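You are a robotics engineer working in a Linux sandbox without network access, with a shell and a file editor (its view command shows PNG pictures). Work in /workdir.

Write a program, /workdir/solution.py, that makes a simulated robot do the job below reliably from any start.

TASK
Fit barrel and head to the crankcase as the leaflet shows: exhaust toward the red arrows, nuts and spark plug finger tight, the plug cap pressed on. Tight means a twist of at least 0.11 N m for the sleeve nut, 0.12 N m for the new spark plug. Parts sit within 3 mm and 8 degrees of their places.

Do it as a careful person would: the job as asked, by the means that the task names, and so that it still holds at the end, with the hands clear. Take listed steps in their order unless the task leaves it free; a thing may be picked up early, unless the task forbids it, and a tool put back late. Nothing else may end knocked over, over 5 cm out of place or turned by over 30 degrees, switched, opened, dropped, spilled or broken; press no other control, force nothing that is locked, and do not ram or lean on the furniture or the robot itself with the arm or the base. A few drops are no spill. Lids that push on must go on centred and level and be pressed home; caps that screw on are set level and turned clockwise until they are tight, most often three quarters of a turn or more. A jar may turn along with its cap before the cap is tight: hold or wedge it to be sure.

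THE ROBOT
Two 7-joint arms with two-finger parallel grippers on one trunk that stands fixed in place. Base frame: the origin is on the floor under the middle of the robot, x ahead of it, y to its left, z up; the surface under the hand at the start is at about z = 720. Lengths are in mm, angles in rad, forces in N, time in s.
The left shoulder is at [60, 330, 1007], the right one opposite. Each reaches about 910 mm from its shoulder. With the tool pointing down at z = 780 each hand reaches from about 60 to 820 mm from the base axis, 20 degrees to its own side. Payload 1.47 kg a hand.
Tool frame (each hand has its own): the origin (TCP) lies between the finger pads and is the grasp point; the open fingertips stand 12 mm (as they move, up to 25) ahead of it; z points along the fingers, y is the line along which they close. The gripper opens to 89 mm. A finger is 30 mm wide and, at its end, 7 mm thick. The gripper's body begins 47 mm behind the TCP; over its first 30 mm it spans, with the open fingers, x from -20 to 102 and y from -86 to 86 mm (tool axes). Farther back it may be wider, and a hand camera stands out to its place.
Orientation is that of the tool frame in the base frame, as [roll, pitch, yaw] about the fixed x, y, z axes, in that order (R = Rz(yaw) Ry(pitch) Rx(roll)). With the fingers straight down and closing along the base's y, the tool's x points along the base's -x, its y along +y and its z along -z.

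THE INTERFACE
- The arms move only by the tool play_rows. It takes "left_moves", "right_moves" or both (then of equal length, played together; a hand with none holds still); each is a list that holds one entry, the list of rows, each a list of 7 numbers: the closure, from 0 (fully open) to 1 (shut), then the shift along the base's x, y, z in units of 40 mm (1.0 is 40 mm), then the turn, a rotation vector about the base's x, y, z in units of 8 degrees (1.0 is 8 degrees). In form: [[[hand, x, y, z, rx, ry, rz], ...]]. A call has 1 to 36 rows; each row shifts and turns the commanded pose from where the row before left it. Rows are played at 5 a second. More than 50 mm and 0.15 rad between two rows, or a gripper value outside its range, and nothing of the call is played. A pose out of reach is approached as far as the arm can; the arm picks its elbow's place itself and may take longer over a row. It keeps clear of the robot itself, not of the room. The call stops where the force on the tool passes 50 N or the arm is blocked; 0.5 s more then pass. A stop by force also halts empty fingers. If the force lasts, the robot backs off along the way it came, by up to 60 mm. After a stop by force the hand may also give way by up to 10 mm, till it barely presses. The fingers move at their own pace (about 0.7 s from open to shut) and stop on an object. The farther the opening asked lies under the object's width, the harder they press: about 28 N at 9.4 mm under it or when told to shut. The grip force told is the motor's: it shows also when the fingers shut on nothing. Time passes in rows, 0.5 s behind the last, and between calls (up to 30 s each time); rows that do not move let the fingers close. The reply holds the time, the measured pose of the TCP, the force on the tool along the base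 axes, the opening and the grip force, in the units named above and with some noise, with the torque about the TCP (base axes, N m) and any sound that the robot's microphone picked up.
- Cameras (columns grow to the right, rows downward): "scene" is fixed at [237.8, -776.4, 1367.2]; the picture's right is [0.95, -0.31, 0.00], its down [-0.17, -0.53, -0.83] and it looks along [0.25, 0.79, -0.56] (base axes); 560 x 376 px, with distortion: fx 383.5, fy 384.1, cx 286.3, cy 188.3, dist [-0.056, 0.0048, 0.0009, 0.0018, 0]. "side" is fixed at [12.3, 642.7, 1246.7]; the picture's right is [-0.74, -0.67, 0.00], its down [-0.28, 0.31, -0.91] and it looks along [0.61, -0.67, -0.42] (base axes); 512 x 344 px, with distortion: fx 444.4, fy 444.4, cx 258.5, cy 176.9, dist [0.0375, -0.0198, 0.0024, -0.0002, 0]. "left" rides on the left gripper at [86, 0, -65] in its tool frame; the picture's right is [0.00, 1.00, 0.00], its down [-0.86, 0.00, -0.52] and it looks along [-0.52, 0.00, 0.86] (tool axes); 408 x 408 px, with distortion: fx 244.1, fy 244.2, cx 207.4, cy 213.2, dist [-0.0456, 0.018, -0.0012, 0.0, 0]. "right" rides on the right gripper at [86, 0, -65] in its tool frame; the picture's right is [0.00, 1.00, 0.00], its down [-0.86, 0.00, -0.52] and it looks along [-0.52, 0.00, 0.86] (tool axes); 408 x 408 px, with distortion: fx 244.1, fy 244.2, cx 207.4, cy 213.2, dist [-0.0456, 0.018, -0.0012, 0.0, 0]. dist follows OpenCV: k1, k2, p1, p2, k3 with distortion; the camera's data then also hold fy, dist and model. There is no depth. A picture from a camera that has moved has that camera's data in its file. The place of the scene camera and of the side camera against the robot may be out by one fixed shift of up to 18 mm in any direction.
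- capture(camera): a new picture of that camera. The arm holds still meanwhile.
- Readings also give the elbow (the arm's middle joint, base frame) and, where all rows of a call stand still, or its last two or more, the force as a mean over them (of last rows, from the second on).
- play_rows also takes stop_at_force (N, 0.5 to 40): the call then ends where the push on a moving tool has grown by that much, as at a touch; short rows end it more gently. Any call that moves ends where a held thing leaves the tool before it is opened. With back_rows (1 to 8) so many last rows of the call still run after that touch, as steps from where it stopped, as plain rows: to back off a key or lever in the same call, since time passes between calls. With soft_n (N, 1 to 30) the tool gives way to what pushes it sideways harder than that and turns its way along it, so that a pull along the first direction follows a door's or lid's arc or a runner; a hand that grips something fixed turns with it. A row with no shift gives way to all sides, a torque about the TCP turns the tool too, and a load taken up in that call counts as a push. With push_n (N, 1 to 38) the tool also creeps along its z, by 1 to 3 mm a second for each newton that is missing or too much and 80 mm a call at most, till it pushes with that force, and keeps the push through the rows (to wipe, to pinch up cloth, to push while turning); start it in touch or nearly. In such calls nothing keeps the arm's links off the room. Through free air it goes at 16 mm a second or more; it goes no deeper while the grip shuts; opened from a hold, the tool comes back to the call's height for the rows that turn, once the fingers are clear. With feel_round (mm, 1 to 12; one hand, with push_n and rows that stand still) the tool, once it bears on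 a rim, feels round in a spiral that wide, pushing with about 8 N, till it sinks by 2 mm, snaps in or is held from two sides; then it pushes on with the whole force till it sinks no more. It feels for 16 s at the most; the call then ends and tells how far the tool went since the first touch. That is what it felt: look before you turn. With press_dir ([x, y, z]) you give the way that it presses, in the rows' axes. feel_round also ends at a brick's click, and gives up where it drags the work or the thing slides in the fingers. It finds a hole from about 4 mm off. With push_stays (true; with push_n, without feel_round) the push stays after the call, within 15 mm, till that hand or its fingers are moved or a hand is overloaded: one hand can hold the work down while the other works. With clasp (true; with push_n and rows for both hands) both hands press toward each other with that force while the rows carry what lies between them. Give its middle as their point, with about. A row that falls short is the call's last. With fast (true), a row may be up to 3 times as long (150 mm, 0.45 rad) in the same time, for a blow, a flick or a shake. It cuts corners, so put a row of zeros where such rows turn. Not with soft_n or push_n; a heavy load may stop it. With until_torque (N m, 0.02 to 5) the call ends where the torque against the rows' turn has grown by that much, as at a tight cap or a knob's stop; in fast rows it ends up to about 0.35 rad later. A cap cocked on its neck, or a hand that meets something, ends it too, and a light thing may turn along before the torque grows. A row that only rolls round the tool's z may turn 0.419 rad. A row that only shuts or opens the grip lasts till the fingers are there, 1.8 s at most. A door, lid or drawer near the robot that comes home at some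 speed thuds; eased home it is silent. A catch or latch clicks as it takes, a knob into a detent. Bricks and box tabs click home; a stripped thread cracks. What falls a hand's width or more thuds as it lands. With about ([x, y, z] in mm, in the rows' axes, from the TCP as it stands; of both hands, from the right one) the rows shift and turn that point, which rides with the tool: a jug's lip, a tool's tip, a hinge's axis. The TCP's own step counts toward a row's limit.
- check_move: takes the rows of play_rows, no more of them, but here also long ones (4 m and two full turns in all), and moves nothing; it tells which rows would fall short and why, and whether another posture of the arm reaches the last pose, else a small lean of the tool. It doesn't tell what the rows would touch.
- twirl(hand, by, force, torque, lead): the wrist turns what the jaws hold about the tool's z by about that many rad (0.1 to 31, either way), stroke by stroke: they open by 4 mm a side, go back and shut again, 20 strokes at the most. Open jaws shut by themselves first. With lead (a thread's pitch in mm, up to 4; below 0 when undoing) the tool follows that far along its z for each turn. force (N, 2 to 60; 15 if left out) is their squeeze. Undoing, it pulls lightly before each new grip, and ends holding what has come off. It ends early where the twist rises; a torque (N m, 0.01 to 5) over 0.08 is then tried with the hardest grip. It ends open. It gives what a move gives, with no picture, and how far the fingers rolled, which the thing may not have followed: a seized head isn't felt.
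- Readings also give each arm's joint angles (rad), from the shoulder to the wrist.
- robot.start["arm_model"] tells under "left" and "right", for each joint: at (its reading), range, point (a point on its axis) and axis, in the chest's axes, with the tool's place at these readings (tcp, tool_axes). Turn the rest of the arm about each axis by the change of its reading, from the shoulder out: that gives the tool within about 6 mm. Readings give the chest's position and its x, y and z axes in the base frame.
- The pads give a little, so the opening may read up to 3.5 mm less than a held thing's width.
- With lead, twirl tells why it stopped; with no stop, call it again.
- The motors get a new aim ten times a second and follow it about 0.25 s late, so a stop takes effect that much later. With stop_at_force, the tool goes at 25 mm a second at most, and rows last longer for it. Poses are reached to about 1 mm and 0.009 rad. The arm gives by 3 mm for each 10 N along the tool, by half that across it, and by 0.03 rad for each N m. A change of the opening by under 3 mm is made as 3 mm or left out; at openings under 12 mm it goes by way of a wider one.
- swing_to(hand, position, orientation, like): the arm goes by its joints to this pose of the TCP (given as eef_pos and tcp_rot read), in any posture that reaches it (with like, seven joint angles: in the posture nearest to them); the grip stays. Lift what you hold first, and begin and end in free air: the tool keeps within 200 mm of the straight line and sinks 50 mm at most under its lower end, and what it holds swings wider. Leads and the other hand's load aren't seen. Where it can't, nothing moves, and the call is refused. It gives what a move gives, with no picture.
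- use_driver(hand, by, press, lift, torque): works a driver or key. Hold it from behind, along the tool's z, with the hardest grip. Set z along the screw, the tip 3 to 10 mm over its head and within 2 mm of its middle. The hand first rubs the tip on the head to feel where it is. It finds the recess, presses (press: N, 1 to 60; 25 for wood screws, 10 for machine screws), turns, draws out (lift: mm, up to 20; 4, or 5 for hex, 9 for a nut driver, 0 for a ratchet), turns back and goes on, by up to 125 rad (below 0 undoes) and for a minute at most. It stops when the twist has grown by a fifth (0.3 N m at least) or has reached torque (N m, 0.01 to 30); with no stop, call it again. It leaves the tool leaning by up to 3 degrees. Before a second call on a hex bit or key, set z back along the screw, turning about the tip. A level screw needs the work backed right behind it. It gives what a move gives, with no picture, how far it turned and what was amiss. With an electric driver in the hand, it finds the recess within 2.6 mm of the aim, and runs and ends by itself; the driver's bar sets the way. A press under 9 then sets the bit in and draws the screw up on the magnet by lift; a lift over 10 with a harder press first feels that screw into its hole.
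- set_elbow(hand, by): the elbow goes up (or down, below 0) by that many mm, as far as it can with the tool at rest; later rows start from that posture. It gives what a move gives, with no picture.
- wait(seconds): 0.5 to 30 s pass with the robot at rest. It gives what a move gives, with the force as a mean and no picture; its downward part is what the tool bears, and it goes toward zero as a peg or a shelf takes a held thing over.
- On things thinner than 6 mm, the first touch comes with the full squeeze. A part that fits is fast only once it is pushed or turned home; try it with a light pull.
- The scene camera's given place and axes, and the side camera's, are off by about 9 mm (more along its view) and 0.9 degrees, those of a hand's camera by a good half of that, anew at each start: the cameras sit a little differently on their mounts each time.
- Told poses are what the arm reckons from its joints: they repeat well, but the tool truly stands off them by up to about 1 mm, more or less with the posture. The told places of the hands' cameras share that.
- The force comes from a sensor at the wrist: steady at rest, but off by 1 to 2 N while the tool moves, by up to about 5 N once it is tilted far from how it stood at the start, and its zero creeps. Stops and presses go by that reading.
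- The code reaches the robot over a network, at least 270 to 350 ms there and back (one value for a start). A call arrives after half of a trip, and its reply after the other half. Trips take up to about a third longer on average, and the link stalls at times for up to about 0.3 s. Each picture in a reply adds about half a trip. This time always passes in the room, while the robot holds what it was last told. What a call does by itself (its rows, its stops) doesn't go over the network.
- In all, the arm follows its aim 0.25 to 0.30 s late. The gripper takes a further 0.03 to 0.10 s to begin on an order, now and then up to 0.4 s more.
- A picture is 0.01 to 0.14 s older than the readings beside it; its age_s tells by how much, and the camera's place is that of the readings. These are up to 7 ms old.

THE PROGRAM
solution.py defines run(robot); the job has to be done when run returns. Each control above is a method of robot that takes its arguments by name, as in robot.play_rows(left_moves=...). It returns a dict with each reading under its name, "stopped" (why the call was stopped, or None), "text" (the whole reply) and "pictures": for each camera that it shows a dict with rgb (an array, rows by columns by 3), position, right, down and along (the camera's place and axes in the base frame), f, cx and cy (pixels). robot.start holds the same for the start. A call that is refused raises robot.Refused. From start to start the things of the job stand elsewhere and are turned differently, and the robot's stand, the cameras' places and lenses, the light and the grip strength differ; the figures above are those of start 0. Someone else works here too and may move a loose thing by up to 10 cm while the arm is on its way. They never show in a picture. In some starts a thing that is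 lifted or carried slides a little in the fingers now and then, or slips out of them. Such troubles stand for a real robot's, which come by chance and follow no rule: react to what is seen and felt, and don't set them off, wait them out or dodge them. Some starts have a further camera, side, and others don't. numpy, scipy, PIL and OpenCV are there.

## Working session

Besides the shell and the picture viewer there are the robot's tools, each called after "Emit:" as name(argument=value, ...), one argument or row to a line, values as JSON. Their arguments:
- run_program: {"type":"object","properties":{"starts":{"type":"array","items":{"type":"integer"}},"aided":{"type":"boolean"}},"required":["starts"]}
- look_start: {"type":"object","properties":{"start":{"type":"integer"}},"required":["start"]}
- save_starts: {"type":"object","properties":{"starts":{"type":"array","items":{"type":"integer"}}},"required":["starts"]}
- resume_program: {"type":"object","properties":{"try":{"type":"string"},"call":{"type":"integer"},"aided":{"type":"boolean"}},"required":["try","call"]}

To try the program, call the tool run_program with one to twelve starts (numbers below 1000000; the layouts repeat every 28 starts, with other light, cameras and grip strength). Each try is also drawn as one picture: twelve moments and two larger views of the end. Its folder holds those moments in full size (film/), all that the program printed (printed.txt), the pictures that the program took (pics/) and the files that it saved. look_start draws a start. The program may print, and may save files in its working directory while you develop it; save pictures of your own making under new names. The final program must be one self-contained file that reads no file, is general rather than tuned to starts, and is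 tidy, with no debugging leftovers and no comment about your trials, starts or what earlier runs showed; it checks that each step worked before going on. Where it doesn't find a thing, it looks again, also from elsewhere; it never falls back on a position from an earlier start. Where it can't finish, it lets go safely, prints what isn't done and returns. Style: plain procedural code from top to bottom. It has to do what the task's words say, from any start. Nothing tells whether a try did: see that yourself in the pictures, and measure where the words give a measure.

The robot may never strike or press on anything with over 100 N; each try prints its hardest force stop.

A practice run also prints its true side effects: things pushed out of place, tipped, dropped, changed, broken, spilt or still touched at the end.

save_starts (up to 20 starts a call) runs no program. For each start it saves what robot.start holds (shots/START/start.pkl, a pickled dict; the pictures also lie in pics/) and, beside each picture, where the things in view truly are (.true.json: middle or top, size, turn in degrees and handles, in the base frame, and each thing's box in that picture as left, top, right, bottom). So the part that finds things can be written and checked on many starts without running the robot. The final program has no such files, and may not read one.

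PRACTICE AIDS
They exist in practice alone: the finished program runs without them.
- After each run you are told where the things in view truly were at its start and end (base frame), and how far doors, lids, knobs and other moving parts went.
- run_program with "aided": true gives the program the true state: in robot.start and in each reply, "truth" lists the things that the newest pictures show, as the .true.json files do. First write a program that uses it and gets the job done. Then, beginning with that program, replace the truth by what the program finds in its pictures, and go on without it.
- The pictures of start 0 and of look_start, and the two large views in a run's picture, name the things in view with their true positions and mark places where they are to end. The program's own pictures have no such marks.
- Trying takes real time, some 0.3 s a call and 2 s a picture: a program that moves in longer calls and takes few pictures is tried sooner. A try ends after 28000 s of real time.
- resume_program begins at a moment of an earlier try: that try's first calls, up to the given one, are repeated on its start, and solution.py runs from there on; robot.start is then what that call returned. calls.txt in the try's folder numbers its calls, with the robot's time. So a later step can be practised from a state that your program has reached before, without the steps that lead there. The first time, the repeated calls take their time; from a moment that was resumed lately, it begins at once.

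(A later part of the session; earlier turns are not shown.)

```bash
cd /workdir; cat src/b_vision.py
```

```text
# ---------------------------------------------------------------- pictures

def as_view(picture, hand=None):
    """A picture with its camera's place and axes; a hand's camera is placed by its measured mount."""
    u, _, v = np.linalg.svd(np.array([picture['right'], picture['down'], picture['along']], float).T)
    view = dict(rgb=picture['rgb'].astype(np.float32), place=np.array(picture['position'], float), axes=u @ v,
                K=np.array([[picture['f'], 0, picture['cx']], [0, picture.get('fy', picture['f']), picture['cy']],
                            [0, 0, 1]]), dist=np.array(picture.get('dist', [0] * 5), float), hand=hand)
    view['hidden'] = np.zeros(view['rgb'].shape[:2], np.uint8)
    if hand:
        view['tool'], view['width'] = pose(hand), opening(hand)
        if hand in W['mount']:
            mount(view, *W['mount'][hand])
        hide_fingers(view)
    return view


def mount(view, place, axes):
    p, R = view['tool']
    view['place'], view['axes'] = p + R @ place, R @ axes


def hide_fingers(view):
    p, R = view['tool']
    half, end = view['width'] / 2, tip(view['width'])
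    view['hidden'][:] = 0
    for side in (1, -1):
        for corners in (((0, 1), (7, 1), (0, 18), (7, 18)), ((0, 15), (12, 15), (0, 50), (12, 50)),
                        ((0, 42), (17, 42), (0, 70), (50, 70))):
            points = np.array([(x, side * (half + y), end - z) for x in (-15.5, 15.5) for y, z in corners])
            hull = cv2.convexHull(np.round(project(view, points @ R.T + p)).astype(np.int32))
            cv2.fillConvexPoly(view['hidden'], hull, 1)
    view['hidden'] = cv2.dilate(view['hidden'], np.ones((5, 5), np.uint8))


def look(camera):
    return as_view(W['robot'].capture(camera=camera)['pictures'][camera], camera if camera in HANDS else None)


def project(view, points):
    local = (points - view['place']) @ view['axes']
    x, y = np.moveaxis(local[..., :2] / np.maximum(local[..., 2:], 5), -1, 0)
    k1, k2, p1, p2, k3 = view['dist']
    r2 = np.minimum(x * x + y * y, 3)
    scale, K = 1 + r2 * (k1 + r2 * (k2 + r2 * k3)), view['K']
    return np.stack([K[0, 0] * (x * scale + 2 * p1 * x * y + p2 * (r2 + 2 * x * x)) + K[0, 2],
                     K[1, 1] * (y * scale + p1 * (r2 + 2 * y * y) + 2 * p2 * x * y) + K[1, 2]], -1)


def on_level(view, pixels, z):
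    """Where the rays through these pixels meet the height z."""
    flat = cv2.undistortPoints(np.reshape(pixels, (-1, 1, 2)).astype(float), view['K'], view['dist'])[:, 0]
    rays = np.c_[flat, np.ones(len(flat))] @ view['axes'].T
    return view['place'] + rays * ((z - view['place'][2]) / np.minimum(rays[:, 2], -1e-3))[:, None]


def in_sight(view, pixels):
    rows, columns = view['hidden'].shape
    u, v = np.moveaxis(np.round(pixels).astype(int), -1, 0)
    return ((u > 2) & (v > 2) & (u < columns - 3) & (v < rows - 3)
            & (view['hidden'][v.clip(0, rows - 1), u.clip(0, columns - 1)] == 0))


def sample(image, pixels):
    return map_coordinates(image, [pixels[..., 1], pixels[..., 0]], order=1, mode='nearest')


def channel(view, kind):
    """An image in which things of one kind are bright; the board's wood, lit or shaded, is about nil."""
    if kind not in view:
        raw = np.moveaxis(view['rgb'], 2, 0)
        r, g, b = raw / W['wood'].get(view['hand'], WOOD)[:, None, None]
        glint = np.clip(2 * (raw[1] - 220), 0, 50) * np.clip((raw[1] - raw[2] - 30) / 20, 0, 1)
        view[kind] = {'light': lambda: 12 * np.sqrt(raw.mean(0)), 'white': lambda: 12 * np.sqrt(raw.min(0)),
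                      'dark': lambda: -channel(view, 'light'), 'grey': lambda: (r + g + b) / 3,
                      'brass': lambda: (r + g) / 2 - b + glint, 'red': lambda: r - g, 'steel': lambda: b - r,
                      'green': lambda: 1.3 * g - r - 0.3 * b, 'orange': lambda: r - (g + b) / 2}[kind]()
    return view[kind]


def seen(view, kind, points):
    return sample(channel(view, kind), project(view, points))


def tint(view, kind, points):
    """A colour channel's share of the brightness at these points."""
    return seen(view, kind, points).mean() / (seen(view, 'grey', points).mean() + 3)


WOOD = np.array([1.22, 1.03, 0.75], np.float32)


# ------------------------------------------------------------------ shapes
# A flat shape is rows of (point, outward direction) along level edges; a solid one is a list of convex pieces.

def line(a, b, out, count):
    share = (np.arange(count)[:, None] + 0.5) / count
    return np.c_[np.array(a) * (1 - share) + np.array(b) * share, np.tile(out, (count, 1))]


def ring(radius, z=0., count=24, middle=(0, 0, 0)):
    """A disc's edge, or with a negative radius a hole's."""
    out = turn(UP, (np.arange(count) + 0.5) * 360 / count)[:, :, 0]
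    return np.c_[out * abs(radius) + middle + z * UP, out * np.sign(radius)]


def rectangle(half_x, half_y, corner, z=0., count=10):
    edges = []
    for k, (a, b) in enumerate([(half_x, half_y), (half_y, half_x)] * 2):
        side = line([a, corner - b + 1, z], [a, b - corner - 1, z], [1, 0, 0], count)
        if corner:
            side = np.vstack([side, ring(corner, z, 12, (a - corner, b - corner, 0))[:3]])
        edges.append((side.reshape(-1, 3) @ turn(UP, 90 * k).T).reshape(-1, 6))
    return np.vstack(edges)


def stud_holes(z=0.):
    return np.vstack([ring(-4.3, z, 12, stud) for stud in STUDS])


def fin(start, end, y, z):
    count = max(2, int((end - start) / 5))
    ends = [[x, y, z, out, 0, 0] for x, out in ((start, -1), (end, 1)) if abs(x) != 22] * 2
    return np.vstack([line([start + 1, y + 1.2 * s, z], [end - 1, y + 1.2 * s, z], [0, s, 0], count)
                      for s in (1, -1)] + [ends])


def prism(profile, sides=20):
    """The convex body with these (radius, height) along its z."""
    out = turn(UP, np.arange(sides) * 360 / sides)[:, :, 0]
    return np.vstack([out * radius + z * UP for radius, z in profile])


def edge_points(view, shape, p, R):
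    """Points of a shape's outline in its own frame, and the outward direction of each in the picture."""
    if not isinstance(shape, list):
        points, out = shape[:, :3] @ R.T + p, shape[:, 3:6] @ R.T
        pixels = project(view, points)
        along = shape[:, 6:] if shape.shape[1] > 6 else np.cross(shape[:, 3:6], UP)
        normal = unit(project(view, points + 0.2 * along @ R.T) - pixels)[:, ::-1] * [1, -1]
        return shape[:, :3], normal * np.sign(((project(view, points + 0.2 * out) - pixels) * normal).sum(1))[:, None]
    corners = [project(view, piece @ R.T + p).astype(np.float32) for piece in shape]
    hulls = [cv2.convexHull(c, returnPoints=False)[:, 0] for c in corners]
    points, normals = [], []
    for k, (piece, pixels, hull) in enumerate(zip(shape, corners, hulls)):
        loop = np.r_[hull, hull[0]]
        sides = np.diff(pixels[loop], axis=0)
        way = np.r_[0, np.cumsum(np.linalg.norm(sides, axis=1))]
        marks = np.arange(0.5, way[-1], max(2., way[-1] / 90))
        side = np.searchsorted(way, marks) - 1
        share = ((marks - way[side]) / (way[side + 1] - way[side]))[:, None]
        spots = pixels[loop[side]] + share * sides[side]
        keep = [all(cv2.pointPolygonTest(corners[j][hulls[j]], tuple(map(float, spot)), True) < -1
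                    for j in range(len(shape)) if j != k) for spot in spots]
        points.append((piece[loop[side]] * (1 - share) + piece[loop[side + 1]] * share)[keep])
        normals.append((unit(sides[side])[:, ::-1] * [1, -1])[keep])
    return np.vstack(points), np.vstack(normals)


def find_edges(view, kind, pixels, normals, span):
    """The steepest fall of a channel along each normal, and its strength."""
    steps = np.arange(-span - 1, span + 1.01, 0.25)
    track = pixels[:, None] + steps[:, None] * normals[:, None]
    across = (normals[:, ::-1] * [1, -1])[:, None]
    values = sum(sample(channel(view, kind), track + k * across) for k in (-0.8, 0, 0.8)) / 3
    fall = (values[:, :-6] - values[:, 6:]) * in_sight(view, track[:, 3:-3])
    best = fall[:, 1:-1].argmax(1) + 1
    strength = fall[np.arange(len(best)), best]
    weight = np.maximum(fall - 0.5 * strength[:, None], 0) * (np.abs(np.arange(fall.shape[1]) - best[:, None]) <= 6)
    found = pixels + normals * ((weight * steps[3:-3]).sum(1) / (weight.sum(1) + 1e-9))[:, None]
    clean = (best > 1) & (best < fall.shape[1] - 2) & in_sight(view, found - normals) & in_sight(view, found + normals)
    return found, strength * clean


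def match(view, shape, kind, p, R, span):
    """Pairs points of the shape with edges in the picture; also tells how many were in sight."""
    points, normals = edge_points(view, shape, p, R)
    pixels = project(view, points @ R.T + p)
    shown = in_sight(view, pixels)
    if shown.sum() < 4:
        return points[:0], normals[:0], pixels[:0], 0
    found, strength = find_edges(view, kind, pixels[shown], normals[shown], span)
    good = strength > max(0.25 * np.percentile(strength, 70), 1.5)
    return points[shown][good], normals[shown][good], found[good], shown.sum()


LEVEL = (20, 20, 0, 0, 0, 20)
FREE = (20, 20, 20, 20, 20, 20)


def fit(views, shape, kind, p, R, doubt=LEVEL, spans=(8, 5, 3, 2), basis=np.eye(3)):
    """Fits a shape's pose to pictures. doubt: how far (mm, degrees, in the basis) the guess may be out.

    Returns the place, the axes and the share of the outline in sight that lies on edges."""
    free = np.flatnonzero(doubt)
    doubt, x = np.array(doubt, float)[free], np.zeros(len(free))

    def moved(x):
        full = np.zeros(6)
        full[free] = x
        return p + basis @ full[:3], Rotation.from_rotvec(basis @ np.radians(full[3:])).as_matrix() @ R

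    def misses(x):
        place, axes = moved(x)
        return np.concatenate([((project(view, points @ axes.T + place) - found) * normals).sum(1)
                               for view, (points, normals, found, _) in zip(views, pairs)])

    for span in spans:
        pairs = [match(view, shape, kind, *moved(x), span) for view in views]
        if sum(len(pair[0]) for pair in pairs) < 8:
            return (*moved(x), 0.)
        for _ in range(4):
            miss = misses(x)
            J = np.array([misses(x + 0.02 * step) - miss for step in np.eye(len(x))]).T / 0.02
            weight = 1 / (1 + (miss / max(span / 5, 0.4)) ** 2)
            x = x - np.linalg.solve(J.T * weight @ J + np.diag(1 / doubt ** 2), J.T * weight @ miss + x / doubt ** 2)
    return (*moved(x), (np.abs(misses(x)) < 0.7).sum() / max(sum(pair[3] for pair in pairs), 12))


PLATE_EDGE = rectangle(75, 90, 0, count=25)
PLATE_BODY = [np.array([(x, y, z) for x in (-75., 75.) for y in (-90, 90) for z in (-8, 0)])]
BARREL = np.vstack([rectangle(44.9, 44.9, 16), ring(-23.4, count=40), stud_holes()])
BOSS = np.vstack([ring(13.7, 37.2, 40), ring(-7.15, 37.2, 30)])
HEAD = np.vstack([BOSS] + [fin(*sorted((s * 22, s * 43.7)), y, 27.6) for s in (1, -1) for y in (0, 7.96, -7.96)]
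                 + [fin(a, b, s * y, z) for s in (1, -1) for a, b, y, z in (
                     (-19.8, 19.8, 15.9, 27.6), (34, 43.7, 15.9, 27.6), (-43.7, -34, 15.9, 27.6),
                     (-14.2, 14.2, 23.8, 27.6), (-15.2, 15.2, 32.8, 24.4), (-38, 38, 40.85, 24.4))])
WASHER = np.vstack([ring(8.4), ring(-4.4, count=16)])
NUT = [prism([(8.05, -17), (8.05, 17)], 6)]
PLUG = [prism([(5.2, -33.5), (5.3, -21.8)]), prism([(9.2, -21.8), (9.2, -14.8)]),
        prism([(12.1, -14.8), (12.1, -4.8)], 6), prism([(5.7, -4.8), (5.4, 24), (3.5, 26.3)]),
        prism([(2.4, 26), (2.4, 33.5)])]
CAP = [prism([(9.6, -22.9), (10, -21.5), (10, 19), (6.5, 22.9)])]
INSULATOR = np.vstack([line([a, s * radius, 0], [b, s * radius, 0], [0, s, 0], count) for s in (1, -1)
                       for a, b, radius, count in ((-3, 24, 5.6, 12), (-14, -6, 11, 3))]
                      + [line([26, -4, 0], [26, 4, 0], [1, 0, 0], 3)])
LEAFLET_EDGE = line([0, -110, 0], [0, 110, 0], [-1, 0, 0], 60)


def gasket(half, corner, bore):
    return np.vstack([rectangle(half, half, corner), ring(-bore, count=40), stud_holes()])


def rod(radius, half):
    return (-radius, -radius, -half), (radius, radius, half)


# Each kind of part: its outline, the channel that shows it, its box, its width in the fingers and the opening asked of
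# them (shut). The height of its origin when it rests on a top (rest), first meets what it slides onto (entry), is
# let go there (low) and is home. The force (N) that shows a miss at the entry, and the step and force to slide it down.
KINDS = {
    'base gasket': dict(shape=gasket(40, 12, 27.3), colour='green', box=((-40, -40, -1.5), (40, 40, 0)), width=80,
                        shut=74, rest=1.5, entry=939.5, low=901, home=829.1, touch=2, step=10, push=3),
    'barrel': dict(shape=BARREL, colour='light', box=((-70, -45, -83), (45, 45, 0)), width=27,
                   shut=0, rest=83, entry=1010, low=BARREL_TOP, home=BARREL_TOP, touch=4, step=8, push=8),
    'head gasket': dict(shape=gasket(38, 11, 23.8), colour='orange', box=((-38, -38, -1.5), (38, 38, 0)), width=76,
                        shut=70, rest=1.5, entry=939.5, low=914.5, home=HEAD_FOOT, touch=2, step=10, push=3),
    'head': dict(shape=HEAD, colour='light', box=((-45, -45, 0), (45, 45, 37.2)), width=85,
                 shut=70, rest=0, entry=STUD_TOP, low=HEAD_FOOT, home=HEAD_FOOT, touch=3.5, step=8, push=7),
    'washer': dict(shape=WASHER, colour='steel', box=((-8.4, -8.4, -1.6), (8.4, 8.4, 0)), width=16.8,
                   shut=0, rest=1.6, entry=939.6, low=937.2, home=918.1, touch=2, step=1, push=2),
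    'nut': dict(shape=NUT, colour='brass', box=rod(8, 17), width=16, radius=8, hold=10,
                shut=2, rest=7, entry=955, low=947.5, home=935.4, touch=2.5, step=1.5, push=3),
    'plug': dict(shape=PLUG, colour='steel', box=rod(12, 33.5), width=11.2, radius=12, hold=17,
                 shut=0, rest=10.5, entry=973.5, low=967.5, home=961.8, touch=2.5, step=1, push=3),
    'cap': dict(shape=CAP, colour='red', box=rod(10, 25.5), width=20, radius=10, hold=9,
                shut=8, rest=10, entry=1018.2, low=991, home=988, touch=2.5, step=2, push=7)}


def finger_edges(width):
    """The straight edges that the two fingers show to the hand's camera, in the tool frame."""
    half, end, edges = width / 2, tip(width), []
    for side in ([1, 1, 1], [1, -1, 1]):
        for a, b, out, count in (((10, 0.11, -2.14), (-8, 0.11, -2.14), (0, -1, 0), 12),
                                 ((-14.93, 0.13, -8), (-14.93, 0.13, -27), (0, -1, 0), 12),
                                 ((15.61, 6.8, -7), (15.61, 6.8, -16), (0, 1, 0), 10),
                                 ((14.76, 3, -2.44), (14.76, 6, -2.44), (0, 0, 1), 8),
                                 ((7.62, 13.75, -20), (7.62, 13.75, -35), (0, 1, 0), 10)):
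            a, b = (np.add(point, [0, half, end]) * side for point in (a, b))
            edges.append(np.c_[line(a, b, np.multiply(out, side), count), np.tile(unit(b - a), (count, 1))])
    return np.vstack(edges)


def mount_from_fingers(view):
    """The camera's place and axes in the tool frame, from where it sees the fingers, and how well they fit."""
    p, R = view['tool']
    own = dict(view, place=R.T @ (view['place'] - p), axes=R.T @ view['axes'], hidden=0 * view['hidden'])
    shape, ray = finger_edges(view['width']), unit(15 * UP - own['place'])
    guesses = [fit([own], shape, 'dark', far * ray + high * np.cross(ray, [0, 1, 0]) + [0, side, 0], np.eye(3),
                   (8, 8, 8, 0, 0, 0), (9, 6, 3)) for far in (-14, -5, 5, 14) for high in (-5, 0, 5) for side in (-4, 4)]
    best = max(guesses, key=lambda guess: guess[2])[0]
    shifted, turned, score = fit([own], shape, 'dark', best, np.eye(3), (8, 8, 8, 1.5, 1.5, 1.5), (4, 2, 2))
    return turned.T @ (own['place'] - shifted), turned.T @ own['axes'], score
```

```bash
cd /workdir; cat src/a_base.py
```

```text
import cv2
import numpy as np
from scipy.ndimage import map_coordinates
from scipy.sparse.csgraph import dijkstra
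from scipy.spatial.transform import Rotation

HANDS = ('left', 'right')
UP = np.array([0., 0., 1.])
OPEN = 88.8
CAMERA = np.array([86., 0., -65.])
STILL = (np.zeros(3), np.zeros(3))

# Heights in the base frame (mm).
BENCH, BOARD, PLATE, DECK, STUD_TOP = 720., 732., 740., 827.6, 938.
BARREL_TOP, HEAD_FOOT = 901., 902.8
STUDS = np.array([(27., 27., 0.), (27., -27., 0.), (-27., 27., 0.), (-27., -27., 0.)])

# Where the board's rails and pegs, fixed relative to the crankcase, hold a thin part's top.
HOLDERS = {'base gasket': [(70, 185, 745.5)], 'head gasket': [(70, 300, 745.5)],
           'washer': [(70, y, 743.6) for y in (-160, -210, -260, -310)]}

# What is known of the robot and the room; filled in as the job goes on.
W = {}


class Trouble(Exception):
    """A step did not work out; it may be tried again."""


# ---------------------------------------------------------------- geometry

def turn(axis, degrees):
    return Rotation.from_rotvec(np.multiply.outer(np.radians(degrees), axis)).as_matrix()


def rotvec(R):
    return Rotation.from_matrix(R).as_rotvec()


def unit(v):
    return v / (np.linalg.norm(v, axis=-1, keepdims=True) + 1e-12)


def heading(v):
    return np.degrees(np.arctan2(v[1], v[0]))


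def align(a, b):
    """The shortest turn that takes direction a to b."""
    axis = np.cross(a, b)
    return Rotation.from_rotvec(unit(axis) * np.arctan2(np.linalg.norm(axis), a @ b)).as_matrix()


def tool(yaw, tilt=0.):
    """Fingers down, camera on the side that yaw points to; a tilt leans the fingers that way."""
    return turn(UP, yaw) @ turn([0, -1, 0], tilt) @ np.diag([1., -1., -1.])


def tip(width):
    """How far the fingertips stand ahead of the TCP at this opening."""
    return np.sqrt(55 ** 2 - (width / 2 - 8.935) ** 2) - 29.84


def at(x, y, z):
    """A place given relative to the crankcase (x away from the exhaust side), at height z."""
    centre, R = W['engine']
    return R @ [x, y, 0.] + [centre[0], centre[1], z]


# -------------------------------------------------------------- kinematics

def learn_arms(start):
    chest, axes = np.array(start['chest position']), np.array(start['chest axes']).T
    W['arm'] = {}
    for hand in HANDS:
        model = start['arm_model'][hand]
        axis = unit(np.array(model['axis']) @ axes.T)
        cross = np.cross(np.eye(3), axis[:, None])
        low, high = np.array(model['range']).T
        W['arm'][hand] = dict(at=np.array(model['at']), low=low + 0.03, high=high - 0.03, axis=axis, cross=cross,
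                              square=cross @ cross, point=np.array(model['point']) @ axes.T + chest,
                              tcp=axes @ model['tcp'] + chest, R=axes @ np.array(model['tool_axes']).T)


def shoulder(hand):
    return W['arm'][hand]['point'][0]


def forward(hand, q):
    """Tool places and axes, joint places and axes, for rows of joint angles."""
    arm = W['arm'][hand]
    change = (q - arm['at'])[:, :, None, None]
    turns = np.eye(3) + np.sin(change) * arm['cross'] + (1 - np.cos(change)) * arm['square']
    R, shift = np.tile(np.eye(3), (len(q), 1, 1)), np.zeros((len(q), 3))
    points, axes = np.empty((2, len(q), 7, 3))
    for i in range(7):
        points[:, i], axes[:, i] = R @ arm['point'][i] + shift, R @ arm['axis'][i]
        R = R @ turns[:, i]
        shift = points[:, i] - R @ arm['point'][i]
    return R @ arm['tcp'] + shift, R @ arm['R'], points, axes


def strain(hand, q):
    """How awkward postures are (elbow or wrist rolled, joints near their ends), and the slope of that."""
    arm = W['arm'][hand]
    weight, off = np.array([0, 0, 1., 0, 0.5, 0, 0.02]), q - [0, 0, -0.3, 0, 0, 0, 0]
    over = np.maximum(q - arm['high'] + 0.45, 0) + np.minimum(q - arm['low'] - 0.3, 0)
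    return (weight * off ** 2 + 6 * over ** 2).sum(1), weight * off + 6 * over


def inverse(hand, p, R, q=None, steps=12):
    """Joint angles for rows of poses, and how far they fall short: as rows would move from q, else the easiest."""
    arm = W['arm'][hand]
    free = q is None
    if free:
        out = p - shoulder(hand)
        q = np.tile([0, 0.2, -0.3, 1.7, 0, 1.0, 0], (len(p), 1))
        q[:, 0] = np.arctan2(out[:, 1], out[:, 0]) * arm['axis'][0, 2] + 0.3
        _, seed, _, axes = forward(hand, q)
        twist = seed.transpose(0, 2, 1) @ R
        q[:, 6] = np.arctan2(twist[:, 1, 0] - twist[:, 0, 1], twist[:, 0, 0] + twist[:, 1, 1])
        q[:, 6] *= np.sign(axes[0, 6] @ seed[0, :, 2])
        steps = 36
    q = np.array(np.broadcast_to(q, (len(p), 7)))
    for step in range(steps + 1):
        here, Rh, points, axes = forward(hand, q)
        error = np.c_[p - here, 300 * rotvec(R @ Rh.transpose(0, 2, 1))]
        if step == steps or (not free and np.abs(error).max() < 0.05):
            break
        J = np.concatenate([np.cross(axes, here[:, None] - points), 300 * axes], 2)
        damped = J.transpose(0, 2, 1) @ J + np.eye(6) * (30 + 40 * np.linalg.norm(error, axis=1))[:, None, None]
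        pull = -0.3 * strain(hand, q)[1] if free and 4 < step < steps - 8 else 0 * q
        change = pull + (J @ np.linalg.solve(damped, (error - np.einsum('nj,njk->nk', pull, J))[..., None]))[..., 0]
        q = q + change * np.minimum(1, 0.4 / (np.abs(change).max(1, keepdims=True) + 1e-9))
        if free and step < 12:
            q[:, 6] = (q[:, 6] + np.pi) % (2 * np.pi) - np.pi
        else:
            q = np.clip(q, arm['low'], arm['high'])
    return q, np.linalg.norm(error, axis=1)


def usable(hand, q, bend=0.6):
    """Whether postures leave room for small corrections: the elbow not straight, no joint at its end."""
    arm = W['arm'][hand]
    return (q[:, 3] > bend) & (q > arm['low'] + 0.06).all(1) & (q < arm['high'] - 0.06).all(1)


# -------------------------------------------------------------- clearances

def block(centre, half_x, half_y, top, bottom=0., corner=0., R=None):
    """An upright box with rounded corners, lined up with the crankcase unless R is given."""
    R = W['engine'][1] if R is None else R
    return [centre[0], centre[1], R[0, 0], R[1, 0], half_x - corner, half_y - corner, corner, bottom, top]


def fixtures():
    """The board and what is fixed on and around it, by name."""
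    found = {'bench': block(at(0, 0, 0), 2000, 2000, BENCH),
             'board': block(at(-30, 0, 0), 165, 390, BOARD),
             'plate': block(at(0, 0, 0), 75, 90, PLATE),
             'case': block(at(0, 0, 0), 54, 42, DECK, corner=12),
             'shaft': block(at(0, -6, 0), 12, 74, 792, 760),
             'shelf': block(at(450, 25, 0), 257, 385, 850, 805),
             'on shelf': block(at(500, 25, 0), 255, 385, 1050, 805),
             'left clutter': block(at(100, 800, 0), 300, 290, 930),
             'right clutter': block(at(0, -900, 0), 300, 290, 830),
             'far clutter': block(at(400, -600, 0), 260, 260, 790, corner=70),
             'stand': block([-100, 0], 250, 700, 750, R=np.eye(3)),
             'post': block([-100, 0], 40, 40, 1600, R=np.eye(3)),
             'holder': block(at(-57, -180, 0), 12, 12, 749, corner=12)}
    for k, (x, y) in enumerate([(1, 0), (-1, 0), (0, 1), (0, -1)]):
        found['jig %d' % k] = block(at(81 * x, 96 * y, 0), 5 + 16 * abs(y), 5 + 16 * abs(x), 739)
        found['peg %d' % k] = block(at(*HOLDERS['washer'][k]), 6, 6, 743, corner=6)
    edge, R = W['leaflet'] or (at(158, 110, 0), W['engine'][1])
    for top, below in ((875, 850), (905, 875), (945, 905), (1000, 945), (1070, 1000), (1160, 1070)):
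        found['leaflet %d' % top] = block(edge + R @ [98 + (below - 850) / 3, 85, 0], 100, 220, top, 850, R=R)
    for hand in HANDS:
        found[hand + ' arm base'] = block(shoulder(hand), 70, 70, 1080, corner=70)
    for name, half in (('base gasket', 32.5), ('head gasket', 31)):
        for side in (half, -half):
            found['rail %s' % side] = block(at(*np.add(HOLDERS[name][0], [side, 0, 0])), 3, half - 2.5, 744)
    return found


def part_block(part):
    p, R, kind = part['p'], part['R'], KINDS[part['kind']]
    if 'radius' not in kind:
        (x0, y0, _), (x1, y1, z1) = kind['box']
        return block(p + R @ [(x0 + x1) / 2, 0, 0], (x1 - x0) / 2, (y1 - y0) / 2, p[2] + z1, corner=8, R=R)
    half, radius, rise, run = kind['box'][1][2], kind['radius'], abs(R[2, 2]), np.hypot(*R[:2, 2])
    return block(p, half * run + radius * rise, radius, p[2] + half * rise + radius * run, corner=2,
                 R=turn(UP, heading(R[:, 2])))


def obstacles(without=None, unseen=True):
    """The fixtures, the engine as far as it is built, the loose parts but for one, and room not yet looked into."""
    loose = [part_block(part) for part in W['loose'] if part is not without]
    return np.array([*W['fixtures'].values(), *sum(W['built'].values(), []), *loose, *W['unseen'] * unseen])


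def other_arm(hand, q=None):
    """Blocks round the other arm, as it stands or in posture q."""
    p, _, points, _ = (v[0] for v in forward(other(hand), (joints(other(hand)) if q is None else q)[None]))
    balls = [(p + 95 * UP, 125)] + [(points[3] + share * (points[end] - points[3]), 75)
                                    for end in (1, 4) for share in (0, 0.35, 0.7, 1)]
    return np.array([block(middle, r, r, middle[2] + r, middle[2] - r, r, np.eye(3)) for middle, r in balls])


def gaps(balls, radii, blocks, far=40.):
    """For sets of balls (sets, balls, 3), the gap that each ball leaves to the nearest block, if that is not far."""
    low, high = balls.min((0, 1)) - radii.max() - far, balls.max((0, 1)) + radii.max() + far
    least = np.full(balls.shape[:2], far + radii.max(), np.float32)
    x, y, z = np.moveaxis(balls.astype(np.float32), 2, 0)
    for cx, cy, cos, sin, hx, hy, corner, bottom, top in blocks.astype(np.float32):
        size = np.array([abs(cos) * hx + abs(sin) * hy, abs(sin) * hx + abs(cos) * hy]) + corner
        if top < low[2] or np.any([cx, cy] + size < low[:2]) or np.any([cx, cy] - size > high[:2]):
            continue
        a = np.abs((x - cx) * cos + (y - cy) * sin) - hx
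        b = np.abs((y - cy) * cos - (x - cx) * sin) - hy
        side = np.hypot(np.maximum(a, 0), np.maximum(b, 0)) + np.minimum(np.maximum(a, b), 0) - corner
        over = np.maximum(z - top, bottom - z)
        least = np.minimum(least, np.hypot(np.maximum(side, 0), np.maximum(over, 0))
                           + np.minimum(np.maximum(side, over), 0))
    return least - radii


def hand_balls(width):
    """Balls (x, y, z, radius; tool frame) that cover the gripper; all but the fingers' include a margin."""
    half, end, swing = width / 2, tip(width), 0.85 * (1 - width / OPEN)
    balls = [(x, half + y, end - z, 0) for x in (-15, -7.5, 0, 7.5, 15)
             for y, z in ((0, 0), (7, 0), (7, 7), (12, 14), (12, 24), (12, 36), (0, 12))]
    root = np.array([half + 9, end - 46])
    bend = [28 + 52 * np.cos(swing) - 23 * np.sin(swing), -92 + 52 * np.sin(swing) + 23 * np.cos(swing)]
    balls += [(0, *(root + t * (bend - root)), r) for t, r in ((0, 15), (0.5, 13), (1, 13))]
    balls += [(0, 34, -70, 28), (0, 26, -100, 35), (0, 16, -135, 41), (0, 48, -54, 11), (-46, 12, -90, 16),
              (-46, 12, -114, 16), (14, 22, -55, 13), (-14, 22, -55, 13)]
    balls += [(x, -y, z, r) for x, y, z, r in balls]
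    balls += [(0, 0, -70, 28), (94, 0, -83, 29), (62, 0, -108, 14), (0, 0, -175, 48), (0, 0, -215, 48),
              (0, 0, -255, 50)]
    return np.array(balls, float)


def load_balls(hand):
    """Balls (tool frame) over the faces of what the hand holds."""
    held = W['held']
    if not held or held['hand'] != hand:
        return np.zeros((0, 4))
    grid = np.meshgrid(*[np.linspace(a, b, int((b - a) / 24) + 2) for a, b in zip(*KINDS[held['kind']]['box'])])
    points = np.stack(grid, -1).reshape(-1, 3) @ held['R'].T + held['p']
    return np.c_[points, np.zeros(len(points))]


def hand_gap(p, R, balls, blocks):
    return gaps(p[:, None] + balls[:, :3] @ R.transpose(0, 2, 1), balls[:, 3], blocks).min(1)


def arm_gap(hand, q, blocks):
    points = forward(hand, q)[2]
    share = np.linspace(0, 1, 5)[:, None]
    balls = points[:, None, 4] * (1 - share) + points[:, None, 3] * share
    return gaps(balls, np.array([68., 60, 60, 62, 70]), blocks).min(1)


# ------------------------------------------------------------------ moving

def other(hand):
    return HANDS[hand == HANDS[0]]


def pose(hand):
    now = W['now']
    return np.array(now[hand + '_eef_pos'], float), Rotation.from_euler('xyz', now[hand + '_tcp_rot']).as_matrix()


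def joints(hand):
    return np.array(W['now'][hand + '_joint angles'], float)


def opening(hand):
    return W['now'][hand + '_gripper_width']


def felt(hand):
    """The force on the tool; a mean, where the last call gave one."""
    return np.array(W['now'].get(hand + '_mean force', W['now'][hand + '_contact_force']), float)


def call(name, **arguments):
    try:
        W['now'] = getattr(W['robot'], name)(**arguments)
    except W['robot'].Refused as refusal:
        raise Trouble('%s was refused: %s' % (name, refusal))
    W['heard'] += str(W['now'].get('heard', ''))
    return W['now']['stopped']


def play(hand, steps, **options):
    """Plays steps of (shift in mm, rotation vector in rad); returns why they were stopped, if so."""
    closure = float(np.clip(1 - W['asked'][hand] / OPEN, 0, 1))
    rows = [[closure, *map(float, np.divide(d, 40)), *map(float, np.degrees(v) / 8)] for d, v in steps]
    for first in range(0, len(rows), 36):
        if call('play_rows', **{hand + '_moves': [rows[first:first + 36]]}, **options):
            break
    return W['now']['stopped']


def jaws(hand, width):
    W['asked'][hand] = width
    play(hand, [STILL] * 2)


def move(hand, p, R=None, step=30., **options):
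    """A straight move; returns why it was stopped, if so."""
    here, Rh = pose(hand)
    d, v = p - here, np.zeros(3) if R is None else rotvec(R @ Rh.T)
    n = int(max(1, np.ceil(np.linalg.norm(d) / step), np.ceil(np.linalg.norm(v) / 0.12)))
    return play(hand, [(d / n, v / n)] * n, **options)


def shift(hand, d, **options):
    return move(hand, pose(hand)[0] + d, **options)


def must_move(hand, p, R=None, **options):
    stopped = move(hand, p, R, **options)
    if stopped or np.linalg.norm(pose(hand)[0] - p) > 8:
        raise Trouble('the %s hand did not get where it was sent (%s)' % (hand, stopped))


def settle(hand, point, place, R, within=0.4):
    """Brings a point of the tool frame to a place as exactly as the joints' steps allow."""
    zero = felt(hand)
    for attempt in range(14):
        if np.linalg.norm(felt(hand) - zero) > 12:
            raise Trouble('the %s hand is held up' % hand)
        p, Rh = pose(hand)
        error = place - p - Rh @ point
        angle = rotvec(R @ Rh.T)
        if np.hypot(*error[:2]) < within * (1 + attempt / 14) and abs(error[2]) < 0.7 and np.abs(angle).max() < 0.006:
            return
        if attempt == 0:
            must_move(hand, place - R @ point, R, step=15)
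        else:
            dither = W['dice'].normal(0, 0.001, 3)
            must_move(hand, p + 0.7 * error, Rotation.from_rotvec(0.6 * angle + dither).as_matrix() @ Rh)


def swing(hand, q, p=None, R=None, splits=2):
    """A joint move to posture q; a wide one is made in parts, so that it keeps to the way that was checked."""
    way, axes = forward(hand, np.linspace(joints(hand), q, 9))[:2]
    goal, Rg = (way[-1], axes[-1]) if p is None else (p, R)
    wide = (np.linalg.norm(way - np.linspace(way[0], way[-1], 9), axis=1).max() > 140
            or way[:, 2].min() < min(way[0, 2], way[-1, 2]) - 30)
    if not (wide and splits):
        try:
            stopped = call('swing_to', hand=hand, position=goal.tolist(), like=q.tolist(),
                           orientation=Rotation.from_matrix(Rg).as_euler('xyz').tolist())
        except Trouble:
            if not splits:
                raise
        else:
            if stopped or np.linalg.norm(pose(hand)[0] - goal) > (25 if p is None else 8):
                raise Trouble('the %s arm did not get where it was sent (%s)' % (hand, stopped))
            return
    swing(hand, (joints(hand) + q) / 2, splits=splits - 1)
    swing(hand, q, p, R, splits - 1)


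def posture_gaps(hand, q, balls, blocks):
    return np.minimum(hand_gap(*forward(hand, q)[:2], balls, blocks), arm_gap(hand, q, blocks))


def free_way(hand, a, b, balls, blocks):
    """Whether a joint move keeps its distance from all blocks; near its two ends a smaller one will do."""
    length = np.abs(b - a).max()
    way = np.linspace(0, 1, int(length / 0.03) + 4)
    gap = posture_gaps(hand, a + np.outer(way, b - a), balls, blocks)
    return np.all(gap >= np.minimum(18, np.minimum(gap[0] + 40 * length * way, gap[-1] + 40 * length * (1 - way)) - 2))


def headroom(hand, q, balls, blocks):
    """How far straight up from posture q the hand has the most room for a swing, and the posture there."""
    lifts = np.arange(0., 81, 8)
    p, R = forward(hand, np.tile(q, (len(lifts), 1)))[:2]
    above, short = inverse(hand, p + np.outer(lifts, UP), R, q)
    gap = posture_gaps(hand, above, balls, blocks)
    open_way = np.cumprod((lifts == 0) | (short < 0.5) & usable(hand, above) & (gap > min(gap[0] - 1, 3)))
    best = np.argmax(np.where(open_way, np.minimum(gap, 22) - lifts / 50, -np.inf))
    return lifts[best], above[best]


def nearby(hand, seeds, away, twist=0.):
    """Postures near these, with the tool shifted by away and turned a little by lot."""
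    places, axes = forward(hand, seeds)[:2]
    places += away
    places[:, 2] = np.minimum(places[:, 2], 1170)
    return inverse(hand, places, Rotation.from_rotvec(W['dice'].normal(0, twist, away.shape)).as_matrix() @ axes, seeds, 15)[0]


def way_out(hand, q, balls, blocks):
    """Postures that lead from q in short steps toward more room and height."""
    steps = [q]
    for _ in range(10):
        near = nearby(hand, np.tile(steps[-1], (100, 1)), W['dice'].normal(0, 25, (100, 3)), 0.08)
        worth = np.minimum(posture_gaps(hand, near, balls, blocks), 25) + forward(hand, near)[0][:, 2] / 12
        best = [k for k in np.argsort(-worth) if usable(hand, near[k:k + 1])][:12]
        steps += [next((near[k] for k in best if free_way(hand, steps[-1], near[k], balls, blocks)), steps[-1])]
    return steps[1:]


def find_way(hand, start, goal, balls, blocks, tight):
    """The stops of the shortest free way between two postures, over postures drawn by lot; None if there is none."""
    dice = W['dice']
    ways_out = [way_out(hand, q, balls, blocks) if tight else [q] for q in (start, goal)]
    seeds = np.linspace(ways_out[0][-1], ways_out[1][-1], 5)[dice.choice(5, 150, p=[0.3, 0.1, 0.2, 0.1, 0.3])]
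    away = dice.random((150, 1)) * UP - dice.random((150, 1)) * forward(hand, seeds)[1][:, :, 2]
    away = unit(away + dice.normal(0, 0.35, (150, 3))) * dice.uniform(4, 17, (150, 1)) ** 2
    stops = np.vstack([W['home'][hand], nearby(hand, seeds, away)])
    stops = stops[usable(hand, stops) & (posture_gaps(hand, stops, balls, blocks) > 8)]
    stops = np.vstack([start, goal, stops, *ways_out * tight])
    low = np.maximum(1060 - forward(hand, stops)[0][:, 2], 0) / 150
    lengths, checked = np.abs(stops[:, None] - stops).max(2) * (1 + low[:, None] + low) + 0.7, set()
    while len(checked) < 400 + 800 * tight:
        before, way = dijkstra(lengths, indices=1, return_predecessors=True)[1], [0]
        if before[0] < 0:
            break
        while way[-1] != 1:
            way.append(before[way[-1]])
        for a, b in sorted(set(zip(way, way[1:])) - checked, key=min):
            checked |= {(a, b)}
            if not free_way(hand, stops[a], stops[b], balls, blocks):
                lengths[a, b] = lengths[b, a] = np.inf
                break
        else:
            return stops[way[1:-1]]
    return None


def travel(hand, q, p=None, R=None):
    """Takes the arm to posture q (that of pose p, R); it leaves and enters tight places straight up and down."""
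    blocks = np.vstack([obstacles(), other_arm(hand)])
    balls = np.vstack([hand_balls(max(opening(hand), 12)), load_balls(hand)])
    if free_way(hand, joints(hand), q, balls, blocks):
        return swing(hand, q, p, R)
    lift, _ = headroom(hand, joints(hand), balls, blocks)
    drop, above = (0, q) if p is None else headroom(hand, q, balls, blocks)
    if lift:
        must_move(hand, pose(hand)[0] + lift * UP, step=15)
    for attempt in range(4):
        stops = find_way(hand, joints(hand), above, balls, blocks, attempt > 0)
        if stops is not None:
            for stop in stops:
                swing(hand, stop)
            swing(hand, above, None if p is None else p + drop * UP, R)
            return must_move(hand, p, R, step=15) if drop else None
    raise Trouble('no free way for the %s arm' % hand)


def park(hand):
    if np.abs(joints(hand) - W['home'][hand]).max() > 0.25:
        travel(hand, W['home'][hand])
```

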